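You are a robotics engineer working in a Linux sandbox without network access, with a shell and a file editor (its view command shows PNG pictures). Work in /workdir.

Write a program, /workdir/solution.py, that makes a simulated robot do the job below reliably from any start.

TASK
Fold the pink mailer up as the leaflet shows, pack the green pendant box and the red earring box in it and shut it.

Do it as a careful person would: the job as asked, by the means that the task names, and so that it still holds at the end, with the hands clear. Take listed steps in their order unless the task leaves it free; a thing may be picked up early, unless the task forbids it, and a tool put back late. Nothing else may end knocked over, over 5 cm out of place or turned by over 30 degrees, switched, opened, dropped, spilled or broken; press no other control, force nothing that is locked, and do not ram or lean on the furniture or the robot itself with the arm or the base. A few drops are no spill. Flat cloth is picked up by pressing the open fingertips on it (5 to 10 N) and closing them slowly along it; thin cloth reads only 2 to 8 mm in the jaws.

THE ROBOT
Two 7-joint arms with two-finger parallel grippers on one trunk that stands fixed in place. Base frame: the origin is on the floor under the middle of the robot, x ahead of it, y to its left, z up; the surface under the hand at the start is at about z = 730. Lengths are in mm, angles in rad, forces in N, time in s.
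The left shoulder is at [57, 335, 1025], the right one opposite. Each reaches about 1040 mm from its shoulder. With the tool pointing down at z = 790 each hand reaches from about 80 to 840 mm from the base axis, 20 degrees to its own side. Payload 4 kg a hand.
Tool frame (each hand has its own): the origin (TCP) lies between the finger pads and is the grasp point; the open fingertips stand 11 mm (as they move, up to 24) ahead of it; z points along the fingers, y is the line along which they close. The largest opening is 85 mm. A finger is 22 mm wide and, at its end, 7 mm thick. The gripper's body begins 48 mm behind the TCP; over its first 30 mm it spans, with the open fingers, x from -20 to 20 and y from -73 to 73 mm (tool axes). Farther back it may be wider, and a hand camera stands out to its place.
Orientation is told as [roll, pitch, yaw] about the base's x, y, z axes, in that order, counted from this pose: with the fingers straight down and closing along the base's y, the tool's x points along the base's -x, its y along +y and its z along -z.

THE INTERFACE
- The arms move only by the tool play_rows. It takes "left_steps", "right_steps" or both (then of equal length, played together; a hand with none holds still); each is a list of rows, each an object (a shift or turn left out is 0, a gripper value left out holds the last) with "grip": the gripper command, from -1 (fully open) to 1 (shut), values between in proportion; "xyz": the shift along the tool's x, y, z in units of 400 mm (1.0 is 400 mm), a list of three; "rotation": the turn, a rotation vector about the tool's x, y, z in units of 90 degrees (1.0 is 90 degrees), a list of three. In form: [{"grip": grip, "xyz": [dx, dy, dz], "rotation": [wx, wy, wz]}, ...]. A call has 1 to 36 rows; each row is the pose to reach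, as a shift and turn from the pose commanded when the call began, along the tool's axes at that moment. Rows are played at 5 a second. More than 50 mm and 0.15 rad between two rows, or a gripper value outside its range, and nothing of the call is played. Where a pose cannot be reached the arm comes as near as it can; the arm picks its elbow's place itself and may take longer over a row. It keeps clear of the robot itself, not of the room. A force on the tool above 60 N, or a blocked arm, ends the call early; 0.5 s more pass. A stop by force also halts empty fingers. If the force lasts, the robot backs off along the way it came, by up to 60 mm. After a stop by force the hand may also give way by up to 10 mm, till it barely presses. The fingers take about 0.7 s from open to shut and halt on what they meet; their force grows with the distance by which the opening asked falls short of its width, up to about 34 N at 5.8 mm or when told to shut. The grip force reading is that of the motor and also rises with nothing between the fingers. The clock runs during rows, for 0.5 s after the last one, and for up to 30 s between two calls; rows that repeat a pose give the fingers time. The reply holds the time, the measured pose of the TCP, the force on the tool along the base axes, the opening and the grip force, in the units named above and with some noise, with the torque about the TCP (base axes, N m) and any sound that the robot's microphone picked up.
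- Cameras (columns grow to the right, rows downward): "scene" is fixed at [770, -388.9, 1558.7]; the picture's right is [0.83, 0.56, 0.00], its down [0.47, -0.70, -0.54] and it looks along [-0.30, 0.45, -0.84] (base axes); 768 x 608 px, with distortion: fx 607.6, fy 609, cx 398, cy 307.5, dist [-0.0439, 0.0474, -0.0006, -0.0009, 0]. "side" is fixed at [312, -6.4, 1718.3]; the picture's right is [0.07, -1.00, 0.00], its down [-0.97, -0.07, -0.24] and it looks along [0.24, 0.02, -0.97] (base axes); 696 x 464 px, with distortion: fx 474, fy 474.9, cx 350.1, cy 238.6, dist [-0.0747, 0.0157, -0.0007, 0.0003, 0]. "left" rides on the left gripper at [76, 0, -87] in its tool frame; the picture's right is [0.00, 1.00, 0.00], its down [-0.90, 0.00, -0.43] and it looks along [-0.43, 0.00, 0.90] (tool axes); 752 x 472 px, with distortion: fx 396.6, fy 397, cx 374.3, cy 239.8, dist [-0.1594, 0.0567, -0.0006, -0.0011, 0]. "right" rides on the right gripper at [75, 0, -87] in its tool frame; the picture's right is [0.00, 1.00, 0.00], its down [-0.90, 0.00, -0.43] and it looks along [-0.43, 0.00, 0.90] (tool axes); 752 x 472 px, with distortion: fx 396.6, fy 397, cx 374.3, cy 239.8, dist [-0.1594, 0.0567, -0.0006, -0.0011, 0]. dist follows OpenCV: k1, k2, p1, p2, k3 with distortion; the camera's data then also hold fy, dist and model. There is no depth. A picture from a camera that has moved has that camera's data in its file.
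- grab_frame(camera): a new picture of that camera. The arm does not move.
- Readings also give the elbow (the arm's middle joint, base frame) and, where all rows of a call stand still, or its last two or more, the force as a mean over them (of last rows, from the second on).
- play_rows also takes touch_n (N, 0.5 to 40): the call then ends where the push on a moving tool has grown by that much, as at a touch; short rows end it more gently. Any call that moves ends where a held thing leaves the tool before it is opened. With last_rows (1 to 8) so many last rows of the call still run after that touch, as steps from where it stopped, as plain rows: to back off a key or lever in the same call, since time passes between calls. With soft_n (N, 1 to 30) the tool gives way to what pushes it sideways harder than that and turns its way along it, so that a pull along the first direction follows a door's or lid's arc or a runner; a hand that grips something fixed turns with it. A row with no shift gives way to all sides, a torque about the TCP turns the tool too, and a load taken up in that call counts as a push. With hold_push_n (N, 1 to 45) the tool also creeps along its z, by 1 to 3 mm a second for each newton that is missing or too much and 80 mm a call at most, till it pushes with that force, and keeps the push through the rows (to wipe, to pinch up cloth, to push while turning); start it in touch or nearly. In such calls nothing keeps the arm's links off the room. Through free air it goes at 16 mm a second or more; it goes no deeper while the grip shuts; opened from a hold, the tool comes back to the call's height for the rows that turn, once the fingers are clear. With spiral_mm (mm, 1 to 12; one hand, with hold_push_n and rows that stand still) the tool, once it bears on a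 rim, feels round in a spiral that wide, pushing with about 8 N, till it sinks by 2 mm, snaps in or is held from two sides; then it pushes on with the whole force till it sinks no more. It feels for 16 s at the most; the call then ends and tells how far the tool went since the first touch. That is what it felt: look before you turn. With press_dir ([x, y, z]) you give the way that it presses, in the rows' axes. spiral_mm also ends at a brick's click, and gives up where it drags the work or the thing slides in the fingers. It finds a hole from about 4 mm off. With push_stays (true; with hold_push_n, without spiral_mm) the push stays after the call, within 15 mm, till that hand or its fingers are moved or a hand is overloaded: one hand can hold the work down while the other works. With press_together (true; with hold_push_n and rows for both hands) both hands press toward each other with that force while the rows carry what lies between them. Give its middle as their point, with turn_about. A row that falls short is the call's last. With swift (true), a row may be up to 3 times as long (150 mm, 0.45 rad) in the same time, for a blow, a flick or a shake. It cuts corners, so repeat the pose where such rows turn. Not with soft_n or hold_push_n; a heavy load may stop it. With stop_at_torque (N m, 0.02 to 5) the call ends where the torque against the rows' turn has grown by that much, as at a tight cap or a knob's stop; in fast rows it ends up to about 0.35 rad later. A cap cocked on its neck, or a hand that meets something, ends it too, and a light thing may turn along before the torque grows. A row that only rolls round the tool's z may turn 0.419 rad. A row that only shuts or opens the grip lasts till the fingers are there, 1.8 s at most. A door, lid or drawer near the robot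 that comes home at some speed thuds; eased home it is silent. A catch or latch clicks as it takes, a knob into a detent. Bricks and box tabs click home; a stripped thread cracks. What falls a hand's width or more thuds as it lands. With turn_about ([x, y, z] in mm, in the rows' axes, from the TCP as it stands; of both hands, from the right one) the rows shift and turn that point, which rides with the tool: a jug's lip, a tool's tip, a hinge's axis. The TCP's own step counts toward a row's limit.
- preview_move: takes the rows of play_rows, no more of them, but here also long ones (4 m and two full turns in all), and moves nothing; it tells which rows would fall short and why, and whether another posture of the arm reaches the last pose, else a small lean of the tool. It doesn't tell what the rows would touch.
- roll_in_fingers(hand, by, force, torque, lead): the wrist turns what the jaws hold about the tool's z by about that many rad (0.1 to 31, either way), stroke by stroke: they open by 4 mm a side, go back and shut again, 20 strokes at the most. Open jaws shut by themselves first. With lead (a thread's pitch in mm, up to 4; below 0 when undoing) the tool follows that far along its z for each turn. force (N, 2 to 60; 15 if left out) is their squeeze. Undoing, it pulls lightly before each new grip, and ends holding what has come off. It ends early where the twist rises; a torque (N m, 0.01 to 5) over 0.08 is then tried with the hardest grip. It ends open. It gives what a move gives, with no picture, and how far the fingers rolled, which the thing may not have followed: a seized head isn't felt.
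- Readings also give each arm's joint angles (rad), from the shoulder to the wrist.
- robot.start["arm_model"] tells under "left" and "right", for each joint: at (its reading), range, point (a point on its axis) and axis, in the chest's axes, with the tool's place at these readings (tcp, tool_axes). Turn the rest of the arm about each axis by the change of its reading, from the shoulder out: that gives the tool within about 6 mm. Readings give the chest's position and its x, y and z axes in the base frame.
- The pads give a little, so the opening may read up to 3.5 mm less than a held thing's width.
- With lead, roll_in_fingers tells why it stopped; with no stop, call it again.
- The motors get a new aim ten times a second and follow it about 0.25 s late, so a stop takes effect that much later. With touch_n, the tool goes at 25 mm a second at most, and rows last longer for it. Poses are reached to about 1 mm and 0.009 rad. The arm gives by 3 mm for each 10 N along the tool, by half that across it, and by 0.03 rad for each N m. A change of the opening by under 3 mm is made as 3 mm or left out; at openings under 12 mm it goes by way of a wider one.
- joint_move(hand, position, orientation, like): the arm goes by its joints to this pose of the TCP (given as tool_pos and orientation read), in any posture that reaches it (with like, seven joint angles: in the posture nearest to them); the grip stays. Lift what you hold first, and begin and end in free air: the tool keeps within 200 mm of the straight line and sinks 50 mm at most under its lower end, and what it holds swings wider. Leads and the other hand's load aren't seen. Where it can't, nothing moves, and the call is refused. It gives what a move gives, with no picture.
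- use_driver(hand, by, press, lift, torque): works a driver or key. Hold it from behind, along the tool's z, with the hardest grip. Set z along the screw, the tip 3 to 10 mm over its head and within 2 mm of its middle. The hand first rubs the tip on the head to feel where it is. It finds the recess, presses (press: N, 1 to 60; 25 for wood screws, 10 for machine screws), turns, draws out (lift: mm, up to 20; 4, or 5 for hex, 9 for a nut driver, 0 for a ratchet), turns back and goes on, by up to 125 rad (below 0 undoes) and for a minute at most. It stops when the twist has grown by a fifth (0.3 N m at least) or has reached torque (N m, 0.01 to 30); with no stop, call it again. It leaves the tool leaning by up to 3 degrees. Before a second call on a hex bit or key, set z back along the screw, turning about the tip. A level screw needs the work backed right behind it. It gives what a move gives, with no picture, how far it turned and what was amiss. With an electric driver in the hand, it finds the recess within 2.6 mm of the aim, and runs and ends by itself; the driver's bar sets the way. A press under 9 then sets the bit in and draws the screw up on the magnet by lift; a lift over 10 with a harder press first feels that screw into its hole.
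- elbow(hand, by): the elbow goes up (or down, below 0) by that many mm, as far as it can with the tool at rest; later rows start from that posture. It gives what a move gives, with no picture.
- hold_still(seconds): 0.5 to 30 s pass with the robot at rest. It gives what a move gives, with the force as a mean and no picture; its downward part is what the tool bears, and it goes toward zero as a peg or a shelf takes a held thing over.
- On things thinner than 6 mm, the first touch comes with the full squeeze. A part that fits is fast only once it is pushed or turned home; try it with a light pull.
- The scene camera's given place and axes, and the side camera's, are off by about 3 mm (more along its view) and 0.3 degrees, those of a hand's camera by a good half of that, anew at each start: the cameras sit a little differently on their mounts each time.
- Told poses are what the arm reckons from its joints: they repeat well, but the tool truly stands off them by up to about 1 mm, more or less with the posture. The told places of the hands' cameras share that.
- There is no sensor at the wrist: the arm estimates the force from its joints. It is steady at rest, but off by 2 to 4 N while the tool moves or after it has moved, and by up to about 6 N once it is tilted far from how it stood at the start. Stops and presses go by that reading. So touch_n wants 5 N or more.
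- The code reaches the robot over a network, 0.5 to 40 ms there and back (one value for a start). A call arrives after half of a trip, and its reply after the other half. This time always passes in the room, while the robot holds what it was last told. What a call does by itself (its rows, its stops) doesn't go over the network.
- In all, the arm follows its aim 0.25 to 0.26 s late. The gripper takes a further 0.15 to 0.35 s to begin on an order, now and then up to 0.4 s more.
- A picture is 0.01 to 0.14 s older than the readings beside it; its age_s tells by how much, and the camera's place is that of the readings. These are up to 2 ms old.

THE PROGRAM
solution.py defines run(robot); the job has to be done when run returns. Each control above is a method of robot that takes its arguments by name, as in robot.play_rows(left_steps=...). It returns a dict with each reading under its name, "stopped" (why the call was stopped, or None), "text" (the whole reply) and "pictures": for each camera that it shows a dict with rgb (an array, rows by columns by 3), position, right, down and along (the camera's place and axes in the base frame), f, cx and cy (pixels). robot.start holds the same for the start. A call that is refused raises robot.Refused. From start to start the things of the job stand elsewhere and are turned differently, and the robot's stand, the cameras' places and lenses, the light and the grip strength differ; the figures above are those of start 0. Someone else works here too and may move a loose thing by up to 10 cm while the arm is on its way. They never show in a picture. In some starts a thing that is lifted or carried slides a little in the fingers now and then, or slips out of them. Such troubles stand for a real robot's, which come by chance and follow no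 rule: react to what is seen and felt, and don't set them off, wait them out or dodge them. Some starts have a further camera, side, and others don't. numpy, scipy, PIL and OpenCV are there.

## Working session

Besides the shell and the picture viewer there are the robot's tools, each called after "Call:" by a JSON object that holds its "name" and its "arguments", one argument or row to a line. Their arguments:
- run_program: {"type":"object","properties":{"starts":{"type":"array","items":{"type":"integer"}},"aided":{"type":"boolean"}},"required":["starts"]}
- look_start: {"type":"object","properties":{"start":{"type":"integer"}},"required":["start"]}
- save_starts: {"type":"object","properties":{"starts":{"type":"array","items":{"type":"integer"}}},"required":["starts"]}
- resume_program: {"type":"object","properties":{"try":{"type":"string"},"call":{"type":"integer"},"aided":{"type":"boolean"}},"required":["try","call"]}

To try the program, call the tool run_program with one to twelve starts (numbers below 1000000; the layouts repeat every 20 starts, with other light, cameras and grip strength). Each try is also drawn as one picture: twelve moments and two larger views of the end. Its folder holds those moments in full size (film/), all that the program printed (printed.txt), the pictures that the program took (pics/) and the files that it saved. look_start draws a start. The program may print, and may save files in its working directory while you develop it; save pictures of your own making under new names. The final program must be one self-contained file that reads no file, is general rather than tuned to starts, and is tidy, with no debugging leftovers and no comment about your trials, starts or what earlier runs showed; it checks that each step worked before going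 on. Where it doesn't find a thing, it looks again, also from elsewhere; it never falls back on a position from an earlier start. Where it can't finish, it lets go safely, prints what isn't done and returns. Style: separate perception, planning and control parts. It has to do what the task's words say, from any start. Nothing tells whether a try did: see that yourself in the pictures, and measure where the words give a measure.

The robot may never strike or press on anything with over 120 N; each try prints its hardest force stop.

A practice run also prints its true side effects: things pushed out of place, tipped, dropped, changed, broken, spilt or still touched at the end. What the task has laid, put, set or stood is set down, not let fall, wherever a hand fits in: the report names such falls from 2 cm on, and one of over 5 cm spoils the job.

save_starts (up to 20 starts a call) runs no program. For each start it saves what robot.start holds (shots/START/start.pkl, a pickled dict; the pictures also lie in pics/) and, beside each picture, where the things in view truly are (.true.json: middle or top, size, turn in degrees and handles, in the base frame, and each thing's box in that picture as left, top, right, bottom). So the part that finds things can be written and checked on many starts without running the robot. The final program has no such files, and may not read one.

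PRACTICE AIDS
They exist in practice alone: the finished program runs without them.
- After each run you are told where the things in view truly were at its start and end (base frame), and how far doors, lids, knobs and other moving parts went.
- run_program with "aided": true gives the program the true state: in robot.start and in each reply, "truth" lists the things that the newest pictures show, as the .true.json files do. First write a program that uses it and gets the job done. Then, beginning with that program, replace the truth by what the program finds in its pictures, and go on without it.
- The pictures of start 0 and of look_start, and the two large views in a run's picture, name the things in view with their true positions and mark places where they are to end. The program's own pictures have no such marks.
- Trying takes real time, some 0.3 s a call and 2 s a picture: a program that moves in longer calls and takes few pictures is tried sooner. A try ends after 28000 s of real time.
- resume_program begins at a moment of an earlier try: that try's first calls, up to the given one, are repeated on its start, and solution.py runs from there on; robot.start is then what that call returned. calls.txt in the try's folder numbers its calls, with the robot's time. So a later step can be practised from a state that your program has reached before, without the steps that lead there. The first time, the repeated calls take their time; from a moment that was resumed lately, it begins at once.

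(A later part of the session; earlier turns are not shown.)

```bash
cd /workdir; ls; ls dev; wc -l dev/a_head.py dev/p_see.py dev/p_eyes.py dev/b_pose.py dev/c_plan.py dev/d_ctl.py dev/e_steps.py dev/dev_log.py; cat dev/sm.sh dev/lg.sh dev/mkd.sh; ls -d runs/050* 2>/dev/null || ls
```

```text
__pycache__
dev
pics
runs
shots
solution.py
start0
view
a_head.py
ana.py
b_pose.py
c1.py
c10.py
c2.py
c3.py
c4.py
c5.py
c6.py
c7.py
c8.py
c9.py
c_plan.py
cam.py
d_ctl.py
dev_job.py
dev_log.py
dev_truth.py
dry.py
dry.sh
e1.py
e2.py
e3.py
e4.py
e5.py
e6.py
e_steps.py
fitc.py
geo.py
k1.py
layouts.pkl
lg.sh
lib0.py
mk.sh
mkd.sh
model.py
old
p_eyes.py
p_see.py
replica.py
s1.py
s2.py
s3.py
shirts.pkl
sim.py
sm.sh
t1.py
t10.py
t2.py
t3.py
t4.py
t5.py
t6.py
t7.py
t8.py
t9.py
v1.py
   70 dev/a_head.py
  283 dev/p_see.py
   86 dev/p_eyes.py
   99 dev/b_pose.py
  317 dev/c_plan.py
  164 dev/d_ctl.py
  524 dev/e_steps.py
  111 dev/dev_log.py
 1654 total
#!/bin/bash
# summary of runs: anything odd
for r in "$@"; do echo "--- $r"; L=/workdir/runs/$r/log.txt
grep -E "=====|LOOK|CONFIRM True|out of reach|STOP" $L | grep -v "left the tool\|as much as" | sed 's/ [0-9.]*s$//; s/|j[-0-9,]*\]/]/g; s/approached as far as the arm can//' | awk '/=====/{name=$2" "$4" "$5; k=0; next} /LOOK/{k++; split($3,e,","); odd=(k>1||e[1]>3||e[1]<-3||e[2]>3||e[2]<-3||e[3]>1.5||e[3]<-1.5||$5<0.75); for(i=6;i<=NF;i++){split($i,a,"[=/]"); d=a[2]-a[3]; if((d>9||d<-9)&&a[1]!~/I$/) odd=1}; if(odd){$1="";$2="";print "  "name" ("k"):"$0}; next} {print "  "name": "substr($0,1,230)}'; done
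#!/bin/bash
# lg.sh run from to
grep -v BOX /workdir/runs/$1/log.txt | sed 's/|j[-0-9,]*\]/]/g' | awk -v A=$2 -v B=$3 '/^#/{n=substr($1,2)+0} n>=A&&n<=B' | cut -c1-${4:-190}
#!/bin/bash
cd /workdir/dev; ./mk.sh a_head.py p_see.py p_eyes.py b_pose.py c_plan.py d_ctl.py e_steps.py "$@"
runs/050_start21
runs/050_start23
runs/050_start24
runs/050_start25
runs/050_start26
runs/050_start29
runs/050_start30
runs/050_start31
runs/050_start33
runs/050_start39
```

```bash
cd /workdir/dev; cat a_head.py b_pose.py c_plan.py
```

```text
"""Folds a card mailer, packs two small boxes into it and shuts it.

Lengths are in mm, angles in degrees, forces in N. All work is done in the bench frame: x to the robot's
right, y away from it, z up from the table. The mailer's own frame has the same axes when it lies square
with its lid away from the robot, and its origin under the middle of its floor. A thing's state is a dict
of its place (x, y, yaw) and of how far each of its panels is folded.
"""
import re
from collections import defaultdict, namedtuple
from functools import partial

import cv2
import numpy as np
from scipy import ndimage
from scipy.spatial.transform import Rotation

TABLE_HEIGHT = 730.0
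TO_BENCH = np.array([[0.0, -1.0, 0.0], [1.0, 0.0, 0.0], [0.0, 0.0, 1.0]])
LEFT, RIGHT = "left", "right"
OTHER = {LEFT: RIGHT, RIGHT: LEFT}
SIGN = {LEFT: -1, RIGHT: 1}
PLACE = ("x", "y", "yaw")


class Mishap(Exception):
    """Something that spoils one go at a step, which can then be begun anew."""


class Trouble(Exception):
    """Something that keeps the job from going on."""


def vec(*values):
    return np.array(values, float)


def cos(degrees):
    return np.cos(np.radians(degrees))


def sin(degrees):
    return np.sin(np.radians(degrees))


def unit(vectors):
    return vectors / np.maximum(np.linalg.norm(vectors, axis=-1, keepdims=True), 1e-9)


def turn(axis, degrees):
    """The rotation by so many degrees about a unit axis."""
    x, y, z = axis
    cross = np.array([[0.0, -z, y], [z, 0.0, -x], [-y, x, 0.0]])
    return np.eye(3) + sin(degrees) * cross + (1 - cos(degrees)) * cross @ cross


def spin(degrees):
    return turn((0, 0, 1), degrees)


def from_base(point):
    return TO_BENCH @ np.asarray(point, float) - vec(0, 0, TABLE_HEIGHT)


def state_at(place, angles=()):
    return defaultdict(float, {**dict(angles), **dict(zip(PLACE, place))})


def place_of(state):
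    return vec(*(state[name] for name in PLACE))


# ---------------------------------------------------------------- planning: hand poses and reach

DOWN = np.array([[0.0, -1.0, 0.0], [-1.0, 0.0, 0.0], [0.0, 0.0, -1.0]])
FULL_OPENING = 85.0
MIDDLE_TWIST = 137.0
SHOULDER = {LEFT: vec(-335, 57, 295), RIGHT: vec(335, 57, 295)}


def tip_reach(opening):
    """How far the fingertips stand ahead of the TCP."""
    return np.sqrt(57.15 ** 2 - (opening / 2 - 5.7) ** 2) - 32.9


def leaning(lean):
    size = np.hypot(*lean)
    return turn((-lean[1] / size, lean[0] / size, 0), size) if size > 1e-6 else np.eye(3)


class Pose:
    """A hand's pose, told by the point between its fingertips.

    twist: the turn about the fingers; at 0 they close along x and the camera is on the robot's side.
    lean: the way (x, y) in which the hand's body leans from upright, as long as the angle.
    opening: the gap between the fingers; with squeeze they are told to shut on a thing that wide.
    """

    def __init__(self, tip, twist, lean=(0, 0), opening=0.0, squeeze=False):
        self.tip, self.twist, self.lean = vec(*tip), float(twist), vec(*lean)
        self.opening, self.squeeze = float(opening), squeeze

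    @property
    def axes(self):
        return leaning(self.lean) @ spin(self.twist) @ DOWN

    @property
    def tcp(self):
        return self.tip - self.axes[:, 2] * tip_reach(self.opening)

    def but(self, **changes):
        return Pose(**{**vars(self), **changes})

    def turned_to(self, axes):
        body = -axes[:, 2]
        lean = unit(body[:2]) * np.degrees(np.arctan2(np.hypot(*body[:2]), body[2]))
        upright = leaning(lean).T @ axes @ DOWN.T
        twist = np.degrees(np.arctan2(upright[1, 0], upright[0, 0]))
        return self.but(twist=nearest_turn(twist, self.twist), lean=lean)

    def swung(self, degrees):
        """Turned about the line along which the fingers close."""
        return self.turned_to(self.axes @ turn((0, 1, 0), degrees))

    def shifted(self, x=0.0, y=0.0, z=0.0):
        return self.but(tip=self.tip + vec(x, y, z))

    def at_height(self, z):
        return self.but(tip=(*self.tip[:2], z))

    def backed(self, distance):
        return self.but(tip=self.tip - distance * self.axes[:, 2])

    def mirrored(self, sign):
        """The right hand's pose as it is for sign 1, the left hand's counterpart for sign -1."""
        return self.but(tip=self.tip * (sign, 1, 1), twist=self.twist * sign, lean=self.lean * (sign, 1))

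    def toward(self, other, share):
        def mix(name):
            return getattr(self, name) * (1 - share) + getattr(other, name) * share
        return Pose(mix("tip"), mix("twist"), mix("lean"), mix("opening"), other.squeeze)


def nearest_turn(angle, middle):
    return (angle - middle + 180) % 360 - 180 + middle


def in_range(hand, twist):
    """The same twist within the turns that this hand's wrist can make."""
    return nearest_turn(twist, -MIDDLE_TWIST * SIGN[hand])


def placed(hand, pose, place):
    """A pose in the frame of a thing at the place (x, y, yaw) as that hand's pose in the bench frame."""
    x, y, yaw = place
    turned = spin(yaw)
    return pose.but(tip=turned @ pose.tip + vec(x, y, 0), twist=in_range(hand, pose.twist + yaw),
                    lean=turned[:2, :2] @ pose.lean)


def reach_margin(hand, pose):
    """How far the pose is from where the arm is stretched or doubled up, or the hand meets the robot's stand."""
    distance = np.linalg.norm(pose.tcp - 310 * pose.axes[:, 2] - SHOULDER[hand])
    return min(distance - 240, 735 - distance, (pose.tcp - 110 * pose.axes[:, 2])[1] - 185)


def easiest(options, poses_of):
    """The first option for which all (hand, pose) are well within reach, or else the one nearest to that."""
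    return max(options, key=lambda option: min(35, *(reach_margin(hand, pose) for hand, pose in poses_of(option))))


# ---------------------------------------------------------------- planning: where to work

BLANK_ROOM = ((-220, 220, -55, 55), (-128, 128, -85, 205), (-68, 68, 0, 280))
FLAT_ROOM = ((-240, 240, 0, 70), (-130, 130, 0, 260))
FOLDING_ROOM = ((-255, 255, -32, 90), (-130, 130, 0, 200))
HANDS_ROOM = ((-262, 262, -85, 60), (-190, 190, 0, 100), (-150, 150, 0, 190))
BOX_ROOM = ((-50, 50, -45, 45),)


def within(rooms, x, y, margin=0.0):
    """Whether (x, y) lies in one of the rooms, each a place and rectangles (left, right, near, far) about it."""
    inside = False
    for (middle_x, middle_y, yaw), rectangles in rooms:
        across, along = np.tensordot(spin(-yaw)[:2, :2], [x - middle_x, y - middle_y], 1)
        for left, right, near, far in rectangles:
            inside = inside | (left - margin < across) & (across < right + margin) & (near - margin < along) & (along < far + margin)
    return inside


def free_place(clutter, room, cost):
    """The cheapest place on the map that has the room free around it, and some more if it can be had."""
    x, y = np.meshgrid(*[np.arange(-55, 56) * CELL] * 2)
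    weights = sum(weight * within([((0, 0, 0), room)], x, y, margin) for margin, weight in ((0, 1), (15, 0.3), (30, 0.1), (55, 0.02)))
    overlap = cv2.filter2D(clutter, -1, weights)
    best = np.argmin(cost + 12 * overlap)
    return vec(MAP_X.flat[best], MAP_Y.flat[best], 0)


def work_places(clutter):
    """Where the blank is to lie while its lid is still flat, and where it is folded after that."""
    folding = free_place(clutter, FOLDING_ROOM, np.hypot(MAP_X + 30, MAP_Y - 414 + 0.05 * MAP_X))
    return free_place(clutter, FLAT_ROOM, np.hypot(MAP_X - folding[0], MAP_Y - 380)), folding


def rooms_needed(mailer, flat_place, folding_place):
    """The parts of the table that the mailer and the hands will still take up."""
    rooms = [(folding_place, HANDS_ROOM)]
    if mailer["back wall"] < 45:
        rooms += [(place, BLANK_ROOM) for place in np.linspace(place_of(mailer), flat_place, 6)]
    return rooms


def parking_place(clutter, rooms, place, others):
    """A free place to the right of the mailer for a box that is in the way of the folding."""
    barred = within(rooms, MAP_X, MAP_Y, 65) | within([(other, BOX_ROOM) for other in others], MAP_X, MAP_Y, 40)
    barred |= (MAP_X < rooms[0][0][0]) | (np.hypot(MAP_X - SHOULDER[RIGHT][0], MAP_Y - SHOULDER[RIGHT][1]) > 690)
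    return free_place(clutter, BOX_ROOM, np.hypot(MAP_X - place[0], MAP_Y - place[1]) + 1000 * barred)


# ---------------------------------------------------------------- planning: the hands' ways
# They are told in the mailer's frame and for the right hand; the left one takes their mirror images.

HALF_FINGER = 11.0
WALL_HINGE, WALL = 54.0, 64.0
SIDE_HINGE, SIDE, SIDE_Y = 83.0, 65.2, -4.0
LID_HINGE, LID, WING_HINGE = vec(55.4, 66.3), 104.6, 71.5
UPRIGHT, OVERBEND = 91.5, 157.0
OVER_WALLS, CARRYING_HEIGHT = 100.0, 54.0


def lookout(twist=-30.0):
    """From here the hand's camera sees the whole mailer."""
    return Pose((127, -24, 292), twist, (26, -1), FULL_OPENING)


def low_lookout():
    """From here a lid that is not quite down shows over the far side's top."""
    return Pose((200, -10, 150), -30, (55, -1), FULL_OPENING)


def aside():
    """Where a hand waits and watches while the other one works."""
    return Pose((240, -24, 270), -50, (35, -1), FULL_OPENING)


def edge_lifts(hinge, length):
    """Two ways of an upright finger's face, as (distance from the floor's middle, height). On the first it
    is pushed against the edge of a flat panel and takes it up by friction, far enough to leave it ajar.
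    On the second it meets the edge from lower down and stays under it."""
    first = [(hinge + 3 + length * cos(angle), length * sin(angle)) for angle in [0] * 6 + list(range(3, 37, 3))]
    second = [(hinge + length + 8, 0), (hinge + length - 6, 0)]
    return first, second + [(hinge + (length - 6) * cos(angle), length * sin(angle) - 12) for angle in (18, 26, 34, 42)]


def on_wall(angle, radius=50.0):
    """(distance from the floor's middle, height) of a point on the outside of a wall folded that far."""
    return (WALL_HINGE + radius * cos(angle) + CARD / 2 * sin(angle),
            CARD / 2 + radius * sin(angle) - CARD / 2 * cos(angle))


def face_at(way_in, x, along, height, lean=0.0, side_lean=0.0):
    """Shut fingers outside the front (way_in 1) or the back (-1) wall, with their leading corner there."""
    pose = Pose((x, -way_in * along, height), -180, (side_lean, -way_in * lean))
    return pose.but(tip=pose.tip - way_in * HALF_FINGER * pose.axes[:, 0])


def front_lifting_ways(side_lean):
    """The ways that take up the front wall's edge and that fold the wall."""
    first, second = ([face_at(1, -26, along, height + 7 * abs(sin(side_lean)), side_lean=side_lean) for along, height in way]
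                     for way in edge_lifts(WALL_HINGE, WALL))
    away = side_lean + 12 if side_lean < 0 else max(side_lean, 12)
    push = [face_at(1, -26, 84, 36, side_lean=(side_lean + away) / 2), face_at(1, -26, 68, 44, side_lean=away)]
    fold = push + [face_at(1, -26, *on_wall(angle), side_lean=away) for angle in (90, 104, 118)]
    return first, second, fold


def blank_hold():
    return Pose((38, 32, 5), -180, (32, 6))


def front_pinch(floor, wall, swing, sunk=0.0):
    """The hand on the front wall, with the floor raised about its back edge and the wall at that angle to
    the table. It is swung toward its own side by so much."""
    hinge = vec(WALL_HINGE, CARD / 2) + (2 * WALL_HINGE - sunk) * vec(-cos(floor), sin(floor))
    y, z = hinge + 33 * vec(-cos(wall), sin(wall))
    return Pose((30, y, z), -90, (0, wall - 90), CARD, squeeze=True).swung(swing)


def tipping_ways(swing):
    """The pinching hand's ways that tip the floor up over the held lid, that ease it back and lay it down."""
    def way(*steps):
        return [front_pinch(floor, wall, swing, sunk) for floor, wall, sunk in steps]
    over = way((15, 85, 0), (30, 92, 0), (45, 99, 0.5), (60, 106, 1), (75, 112, 1.5), (90, 116, 2), (102, 118, 2), (115, 120, 2))
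    down = way(*[(floor, 110, 0) for floor in (52, 39, 26, 13, 0, 0, 0, 0, 0, 0)], (0, 96, 0), (0, 84, 0))
    return over, over[-2:3:-1] + way((66, 110, 0)), down


def lid_hold():
    return Pose((50, 190, 5), -180, (30, 4))


def side_hold():
    """Open fingertips on the flat side, outside the sweep of the ears."""
    return Pose((143, 0, 8), -270, (27, 0), 76)


def overbending_way(way_in, side_lean, last):
    """The way that folds the front (way_in 1) or the back (-1) wall far beyond upright."""
    leans = (0,) * 7 if way_in > 0 else (32, 32, 28, 20, 12, 5, 0)
    way = [face_at(way_in, -45, *on_wall(angle), lean=lean, side_lean=side_lean)
           for angle, lean in zip((52, 75, 90, 105, 120, 135, last), leans)]
    return way if way_in > 0 else way[2:]


def behind_flap(wall, side_lean):
    """The fingers behind the end of the lid's flap, which lies in line with the back wall at that angle."""
    lean, (along, height) = np.interp(wall, (60, 96), (-10, 32)), on_wall(wall, 226)
    inward = 24 * min(sin(lean) / cos(lean), cos(wall) / sin(wall))
    return face_at(-1, -45, along - inward, height - 24, lean, side_lean)


def ways_to_walls(side_lean, back_wall):
    """The ways from above to the outside of the front wall, to behind the leaning lid, from there down to
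    the back wall, and out again. The lid is set upright by its end, so that nothing catches its edge."""
    def way(way_in, *steps):
        return [face_at(way_in, -45, *step, side_lean=side_lean) for step in steps]
    arc = [behind_flap(wall, side_lean) for wall in np.linspace(back_wall - 9, 96, 7)]
    return (way(1, (120, OVER_WALLS), (120, 30)),
            way(-1, (-50, 255)) + [arc[0].at_height(255), arc[0]],
            arc + way(-1, (44, 110, 32)),
            way(-1, (90, 60, 28), (130, 80, 25), (165, 200, 0)) + [Pose((140, 110, 265), -180, (26, -10))])


def floor_hold_way():
    """The way of shut fingers onto the floor. They lean away from the other side and keep off the lid."""
    return [Pose((34, y, z), -270, (17, -1)) for y, z in ((-24, OVER_WALLS), (-24, 40), (-7, 4))]


def squaring_way():
    """The way under the wing to the end of the back wall, which is pushed upright."""
    return [Pose((x, y, z), 0, (48, 14)) for x, y, z in ((155, 94, 30), (70, 94, 40), (70, 61, 40))]


def ear_way(way_in, last):
    """The way round the hinge of the front (way_in 1) or the back (-1) ear."""
    way = []
    for angle in np.linspace(-50, last, 13):
        x, y = vec(80, -56) + 33 * vec(cos(angle), sin(angle))
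        x, y = vec(x, y) + np.hypot(7 * sin(angle), 12 * cos(angle)) * vec(sin(angle), -cos(angle))
        swing = np.interp(angle, (20, 150), (4, 8) if way_in > 0 else (0, 12))
        way.append(Pose((x, way_in * y, 14), 0, (48, way_in * swing)))
    return way


def side_lifting_ways():
    """The ways that take up the flat side's end, that raise the whole side and that leave it."""
    def face(x, z):
        return Pose((x + HALF_FINGER, 0, z), -90)
    first, second = ([face(*point) for point in way] for way in edge_lifts(152, 65))
    arc = [face(SIDE_HINGE + 104 * cos(angle), 104 * sin(angle)) for angle in (36, 48, 60, 72, 84, 93)]
    return first, second, [face(183, 47)] + arc, [arc[3], face(190, 100), face(204, 140).but(lean=(15, 0))]


def strip_clamp(outer, lean, opening=CARD, out=3.0, push=0.0):
    """The hand over the narrow strip between the outer and the inner wall, with the outer one raised that far."""
    x, z = vec(SIDE_HINGE, CARD / 2) + (SIDE - push) * vec(cos(outer), sin(outer)) + out * vec(sin(lean), cos(lean))
    return Pose((x, SIDE_Y, z), 0, (lean, -2), opening, squeeze=opening == CARD)


def straddle(inner, outer):
    """The hand with its pads' ends at these two points (x, z)."""
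    across = vec(*inner) - vec(*outer)
    x, z = (vec(*inner) + vec(*outer)) / 2
    return Pose((x, SIDE_Y, z), 0, (np.degrees(np.arctan2(across[1], -across[0])), -3), np.linalg.norm(across))


def rolling_way():
    """The way from outside the half-raised side until the fingers hang on both sides of it."""
    return [straddle(inner, outer) for inner, outer in (
        ((150, 88), (173, 49)), ((100, 84), (122, 44)), ((78, 92), (100, 52)), ((60, 92), (84.5, 54)),
        ((42, 78), (84.5, 46)), ((42, 52), (84.5, 36)), ((48, 36), (84.5, 30)), ((52, 22), (84.3, 22)),
        ((52, 10), (84.3, 10)))]


def side_squeeze(opening, height=10.0):
    """The hand round the rolled side, with its outer pad flat on the outer wall."""
    return Pose((84.3 - opening / 2, SIDE_Y, height), 0, (0, -3), opening, squeeze=opening < 10)


def over_side():
    return Pose((175, SIDE_Y, 125), 0, (30, -3), 45)


def wall_hold():
    """The hand on the upright front wall, leaning away from the other side."""
    return Pose((36, -WALL_HINGE, 34), -270, (15, 0), CARD, squeeze=True)


def box_grip(box, lean):
    """The hand round a box, in the box's own frame."""
    return Pose((0, 0, 7), 0, (0, -lean), box.width, squeeze=True)


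def grip_turn(box, place, clutter):
    """The yaw at which the right hand has most room to take a box."""
    def crowding(yaw):
        return clutter[within([((*place[:2], yaw), ((-90, 90, -25, 25),))], MAP_X, MAP_Y)].sum() + abs(yaw) / 30

    period = 90 if box.width == box.length else 180
    return min([yaw for yaw in place[2] % period + np.arange(-360, 90, period) if -135 <= yaw < 45], key=crowding)


def packing_way(grip, side):
    """That grip's way from beside the mailer to its floor, on the left (side -1) or the right (1). The hand
    is tilted toward the middle so that its links pass over the side wall."""
    tilt = 13
    tilted = grip.turned_to(turn((0, 1, 0), -tilt * side) @ grip.axes)
    berth = tilted.but(tip=(33.5 * side, 3, CARD + grip.opening / 2 * sin(tilt) + grip.tip[2]))
    over = berth.shifted(-17 * side, -4, 73)
    return [grip.but(tip=(235, -12, CARRYING_HEIGHT)), grip.but(tip=(150, -12, OVER_WALLS)), over.shifted(y=-10, z=12), over, berth]


def along_lid(lid, distance, flap=None, beyond=0.0):
    """(y, z) on the outside of the lid, raised that far, or of the flap, folded that far."""
    point = LID_HINGE + distance * vec(-cos(lid), sin(lid))
    slope = lid if flap is None else lid - flap
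    return point + beyond * vec(-cos(slope), sin(slope)) + CARD / 2 * vec(sin(slope), cos(slope))


def lid_clamp(opening=CARD):
    """The hand on the upright lid, reaching in over the flat wing."""
    y, z = along_lid(UPRIGHT, 51) - vec(CARD / 2, 0)
    return Pose((55, y, z), -270, (48, 1), opening, squeeze=opening == CARD)


def flap_way(last):
    """The way over the top of the upright lid, folding the flap."""
    way = []
    for angle in np.linspace(-14, last, 10):
        normal = vec(sin(UPRIGHT - angle), cos(UPRIGHT - angle))
        y, z = along_lid(UPRIGHT, LID, angle, 40) + 6.8 * abs(normal[0]) * normal
        way.append(Pose((0, y, z + 4), -90, (20, 0)))
    return way


def wing_way(give, last):
    """The way round the wing's hinge. The lid gives way to the push by that much."""
    way = []
    for angle in np.linspace(-22, last, 10):
        x, y = vec(WING_HINGE, 56.8) + 38 * vec(cos(angle), -sin(angle))
        x, y = vec(x, y) + (2 + np.hypot(5 * sin(angle), 7 * cos(angle))) * vec(sin(angle), cos(angle))
        y += give * np.interp(angle, (0, 40, 80, 140), (0, -0.7, 0, 1))
        way.append(Pose((x, y, 110), -90, (62, np.interp(angle, (40, 160), (0, -22)))))
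    return way


def load_hold_way():
    """The way under the flap onto the box that lies on the hand's side of the mailer."""
    return [Pose(tip, -270, (4, lean)) for tip, lean in (
        ((150, -55, 90), 0), ((32, -50, 82), -10), ((32, -24, 74), -12), ((32, -14, 45), -12), ((32, -5, 26), -12))]


def backstop():
    """Shut fingers against the back wall."""
    return Pose((0, 66, 36), -180, (35, 28))


def lid_straddle(lid, flap, beyond=36.0):
    """The hand with its front pad's end on the flap. Once the lid is low the other one bears on it."""
    opening = 48.0
    lean = max(0.0, np.degrees(np.arcsin((beyond * sin(flap) + CARD / 2) / opening)) - lid)
    y, z = along_lid(lid, LID, flap, beyond) + opening / 2 * vec(cos(lean), sin(lean))
    return Pose((8, y, z), -270, (6, -lean), opening)


def lid_press(lid, lean, opening):
    """The hand with its back finger's end on the lid and the other finger clear of the flap."""
    y, z = along_lid(lid, 52) - opening / 2 * vec(cos(lean), sin(lean))
    return Pose((8, y, z), -270, (6, -lean), opening)


def shutting_ways(lid):
    """The ways that lower the lid from that angle, that tuck the flap in, and that press the lid home."""
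    lower = [lid_straddle(angle, 80) for angle in np.linspace(lid - 1.5, min(62, lid - 2), 4)]
    tuck = [lid_straddle(*step) for step in ((52, 90), (46, 106), (40, 120), (33, 124), (26, 122), (20, 116), (14, 116, 24))]
    return lower, tuck, [lid_press(*step) for step in ((11, 9, 62), (7, 5, 75), (2, 0, 85), (-7, -4, 85))]
```

```bash
cd /workdir/dev; cat d_ctl.py p_eyes.py
```

```text
# ---------------------------------------------------------------- control

ROWS_PER_CALL = 36
ARM_GIVE = 0.5
LIGHT_TOUCH = 28.0


class Hands:
    """Moves the two hands along poses in the bench frame and keeps their readings."""

    def __init__(self, robot):
        self.robot = robot
        self.reading = robot.start
        self.aim = {hand: self.measured(hand) for hand in SIGN}
        self.unloaded = {}
        self.clicks = 0

    def measured(self, hand):
        turned = Rotation.from_euler("xyz", self.reading[hand + "_orientation"]).as_matrix()
        axes, opening = TO_BENCH @ turned @ np.diag([-1.0, 1.0, -1.0]), self.opening(hand)
        tip = from_base(self.reading[hand + "_tool_pos"]) + axes[:, 2] * tip_reach(opening)
        rough_twist = SIGN[hand] * (np.degrees(self.reading[hand + "_joint angles"][6]) - MIDDLE_TWIST)
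        return Pose(tip, rough_twist, opening=opening).turned_to(axes)

    def opening(self, hand):
        return float(np.clip(self.reading[hand + "_width"], 0, FULL_OPENING))

    def force(self, hand):
        return TO_BENCH @ np.asarray(self.reading[hand + "_ft_force"], float)

    def reached(self, hand):
        """The hand's aim, moved to where the hand is."""
        aim, real = self.aim[hand], self.measured(hand)
        tip = real.tcp + real.axes[:, 2] * tip_reach(aim.opening)
        return real.but(tip=tip, opening=aim.opening, squeeze=aim.squeeze)

    def resync(self, hand):
        self.aim[hand] = self.reached(hand)

    def settle(self):
        """With both hands in free air, makes up for any offset that they have from their aims."""
        goals = dict(self.aim)
        for hand, goal in goals.items():
            real = self.reached(hand)
            if np.linalg.norm(real.tip - goal.tip) > 2 or np.abs(real.axes - goal.axes).max() > sin(1):
                self.resync(hand)
        if any(self.aim[hand] is not goal for hand, goal in goals.items()):
            self.move_both({hand: [goal] for hand, goal in goals.items()})

    def note(self, reply):
        self.reading = reply
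        self.clicks += sum(line.count("click") for line in reply["text"].splitlines() if line.startswith("heard"))

    def rows(self, hand, poses):
        tcp, axes = self.aim[hand].tcp, self.aim[hand].axes
        return [{"xyz": (axes.T @ (pose.tcp - tcp) / 400).tolist(),
                 "rotation": (Rotation.from_matrix(axes.T @ pose.axes).as_rotvec() / (np.pi / 2)).tolist(),
                 "grip": 1.0 if pose.squeeze else float(np.clip(1 - 2 * pose.opening / FULL_OPENING, -1, 1))}
                for pose in poses]

    def call(self, batch, options):
        """One call of the robot; tells why it was stopped, or None."""
        steps = {hand + "_steps": self.rows(hand, poses) for hand, poses in batch.items()}
        try:
            self.note(self.robot.play_rows(**steps, **options))
        except self.robot.Refused as refusal:
            raise Mishap(f"a move was refused ({refusal})") from refusal
        self.aim.update({hand: poses[-1] for hand, poses in batch.items()})
        if self.reading["stopped"]:
            for hand in SIGN:
                self.resync(hand)
        for hand in batch:
            if "hold_push_n" in options or hand + " hand out of reach" in self.reading["text"]:
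                self.resync(hand)
        return self.reading["stopped"]

    def play(self, poses, carrying=False, firm=False, **options):
        """Plays equally long lists of poses, one for each moving hand. Card that shifts in the fingers ends
        nothing, unless a thing is being carried, and a touch that was asked for just ends the move. Only
        a firm move may end with more than a light touch."""
        size = min(ROWS_PER_CALL, len(next(iter(poses.values()))))
        bearing = {hand: [self.aim[hand]] for hand in self.unloaded if hand not in poses}
        stopped = self.call({hand: some[:size] for hand, some in poses.items()}, options)
        if stopped and "as much as was asked" in stopped:
            return
        if stopped and (carrying or "left the tool" not in stopped):
            raise Mishap(stopped.split(";")[0])
        if stopped:
            size = int(re.search(r"row (\d+)", stopped + " row 1")[1]) - 1
            if bearing:
                self.move_both(bearing, pace=10, firm=True)
        elif "hold_push_n" not in options and any(np.linalg.norm(self.aim[hand].tip - some[size - 1].tip) > 25 for hand, some in poses.items()):
            raise Mishap("a pose is out of reach")
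        if not firm and any(np.linalg.norm(self.force(hand)) > LIGHT_TOUCH for hand in poses):
            raise Mishap("a hand met something")
        rest = {hand: some[size:] for hand, some in poses.items() if some[size:]}
        if rest:
            self.move_both(rest, carrying=carrying, firm=firm, **options)

    def move_both(self, ways, pace=45.0, turning=8.0, **options):
        """Takes each hand through its list of poses, in step, by at most pace mm and turning degrees a row."""
        last = {hand: self.aim[hand] for hand in ways}
        poses = {hand: [] for hand in ways}
        for index in range(max(len(way) for way in ways.values())):
            goal = {hand: way[min(index, len(way) - 1)] for hand, way in ways.items()}
            count = max(rows_between(last[hand], goal[hand], pace, turning) for hand in ways)
            for hand in ways:
                poses[hand] += [last[hand].toward(goal[hand], (row + 1) / count) for row in range(count)]
            last = goal
        self.play(poses, **options)

    def move(self, hand, *way, **options):
        self.move_both({hand: way}, **options)

    def press(self, hand, force):
        """From just over a surface, bears on it with that force and with next to none along it."""
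        self.unloaded[hand] = self.aim[hand]
        wanted = self.force(hand) + vec(0, 0, force)
        shift = vec(*unit((SHOULDER[hand] - self.aim[hand].tip)[:2]) * 0.11 * force, -2 - 0.38 * force)
        for _ in range(4):
            self.move(hand, *[self.aim[hand].shifted(*shift)] * 2, pace=8, firm=True)
            shift = (self.force(hand) - wanted) * ARM_GIVE
            if np.linalg.norm(shift) < 2:
                break

    def drag(self, hand, distance):
        """Takes a pressing hand away from the robot."""
        self.unloaded[hand] = self.unloaded[hand].shifted(y=distance)
        self.move(hand, self.aim[hand].shifted(y=distance), pace=8, firm=True)

    def ease(self, hand):
        """Ends a press."""
        self.move(hand, *[self.unloaded.pop(hand)] * 2, pace=14)

    def push_along(self, hand, poses, direction, force):
        """Follows poses while pushing that way with a steady force, then backs off."""
        self.play({hand: poses}, hold_push_n=force, press_dir=(self.aim[hand].axes.T @ direction).tolist())
        self.move(hand, self.aim[hand].shifted(*-direction * (ARM_GIVE * force + 12)), pace=10)
        self.resync(hand)

    def back_out(self, hand):
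        """Lets go of what the hand presses or holds, setting a box down first, and draws it back."""
        self.unloaded.pop(hand, None)
        self.move(hand, self.reached(hand), pace=15, firm=True)
        if self.aim[hand].squeeze and self.opening(hand) > 30:
            self.move(hand, self.aim[hand].at_height(3), touch_n=5, firm=True)
        pose = self.aim[hand]
        free = pose.but(opening=min(self.opening(hand) + 14, FULL_OPENING), squeeze=False) if pose.squeeze else pose
        self.move(hand, free, free, free.backed(np.clip(260 - free.tip[2], 0, 70)), pace=15)

    def wait(self, seconds):
        self.note(self.robot.hold_still(seconds=seconds))


def rows_between(start, end, pace, turning):
    shift, tilt = np.linalg.norm(end.tip - start.tip), np.linalg.norm(end.lean - start.lean)
    twist, spread = abs(end.twist - start.twist), abs(end.opening - start.opening)
    if shift + tilt + spread < 1e-6:
        return max(1, int(np.ceil(twist / 22)))
    angle = np.hypot(twist + tilt * np.radians(np.linalg.norm(start.lean + end.lean)) / 4 * (twist > 0), tilt)
    swing = (shift + 24 * np.radians(tilt) + spread / 5) / 48
    return max(1, int(np.ceil(max(shift / pace, swing, angle / turning) - 1e-6)))


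SIGHTED = 0.55
CELL = 6.0
MAP_X, MAP_Y = np.meshgrid(np.arange(-620, 520, CELL), np.arange(140, 920, CELL))


class Eyes:
    """Takes pictures and finds the mailer, the boxes and the free table in them."""

    def __init__(self, robot):
        self.robot = robot
        self.fixed = [camera for camera in robot.start["pictures"] if camera not in SIGN]
        self.offsets = defaultdict(lambda: np.zeros(6))

    def first_pictures(self):
        return [Picture(camera, data) for camera, data in self.robot.start["pictures"].items()]

    def take(self, *cameras):
        return [Picture(camera, self.robot.grab_frame(camera=camera)["pictures"][camera]) for camera in cameras]

    def search_mailer(self, state, pictures, reach, turning):
        """The state moved to where the pictures show most of the mailer's colour."""
        fit, points = Fit(MAILER, state, pictures, self.offsets), MAILER.skin(state_at((0, 0, 0), state), 20)
        yaws = state["yaw"] + np.arange(-turning, turning, 5)
        fit.search(points, np.full(len(points), 1 / len(points)), place_of(state), reach, yaws, 7)
        return fit.state

    def calibrate(self, blank, pictures):
        """Learns the hand cameras' offsets from several views of the flat blank; gives its state, or None
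        if the views disagree."""
        fit = Fit(MAILER, blank, pictures, self.offsets).refine().refine(cameras=list(SIGN), widths=(6, 3, 3))
        if min(Fit(MAILER, fit.state, [picture], fit.offsets).support() for picture in pictures) < SIGHTED:
            return None
        self.offsets = fit.offsets
        return fit.state

    def follow_mailer(self, state, pictures, hinges, locked):
        """The mailer's state, starting from the expected one. These hinges may have any fold up to the one
        given for each, and the locked ones have just the one given. None if the mailer isn't seen."""
        freedom = {name: 15 if name in hinges else 4 for name in list(MAILER.panels)[1:] if name in hinges or name not in locked}

        def settled(first):
            fit = Fit(MAILER, first, pictures, self.offsets).refine({name: min(5, size) for name, size in freedom.items()})
            for hinge, most in hinges.items():
                fit.scan(hinge, np.arange(most, -34, -4))
            fit.refine(freedom, widths=(6, 4, 3))
            fit.state.update({hinge: min(fit.state[hinge], most) for hinge, most in hinges.items()})
            return fit

        fit = settled(state_at(place_of(state), {**state, **locked}))
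        if fit.support() < 0.7:
            fit = max(fit, settled(self.search_mailer(fit.state, pictures, 150, 45)), key=Fit.support)
        return fit.state if fit.support() > SIGHTED else None

    def has_moved(self, state, pictures):
        """Whether close views, which may show little of the mailer, speak against this state."""
        fit = Fit(MAILER, state, pictures, self.offsets)
        if len(fit.strengths()) < 25:
            return False
        fit.refine({name: 3 for name in list(MAILER.panels)[1:]}, widths=(24, 12, 6, 4))
        return fit.support() < 0.45 or (np.abs(place_of(fit.state) - place_of(state)) > (6, 6, 3.5)).any()

    def find_box(self, box, pictures, centre, reach):
        """The box's place, or None. Only the hands' pictures tell it exactly. At the centre, where it is
        expected, the box may be half hidden."""
        fit = Fit(box, box.state((0, 0, 0)), pictures, self.offsets)
        likeness = fit.search(*box.probes(), centre, reach, range(-90, 90, 10), 4)
        rough, fit.pictures = place_of(fit.state), [picture for picture in pictures if picture.camera in SIGN]
        distance = min(np.linalg.norm(picture.eye[:2] - rough[:2]) / 2 + picture.eye[2] for picture in fit.pictures)
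        fit.refine(widths=(int(4500 / distance), int(2200 / distance), 7, 5))
        if likeness * fit.support(4) > (0.15 if np.linalg.norm((place_of(fit.state) - centre)[:2]) < 18 else 0.3):
            return place_of(fit.state)
        return rough if likeness > 0.55 and len(fit.pictures) < len(pictures) else None

    def clutter(self, pictures, blank, boxes):
        """A map of the bench: 1 where most pictures show something else than bare table, the blank or a
        box, a little where none shows anything."""
        points = np.dstack([MAP_X, MAP_Y, 0 * MAP_X])
        seen = np.array([picture.read("not table", picture.pixels(points, self.offsets)) for picture in pictures])
        views = np.isfinite(seen).sum(axis=0)
        clutter = np.where(views, np.nansum(seen, axis=0) > 0.55 * views, 0.1)
        covered = MAILER.panel_at((points - vec(blank["x"], blank["y"], 0)) @ spin(blank["yaw"])) >= 0
        for x, y, _ in boxes:
            covered |= np.hypot(MAP_X - x, MAP_Y - y) < 50
        clutter = np.where(ndimage.binary_dilation(covered, iterations=2), 0, clutter)
        return ndimage.grey_closing(ndimage.grey_opening(clutter, 3), 7)
```

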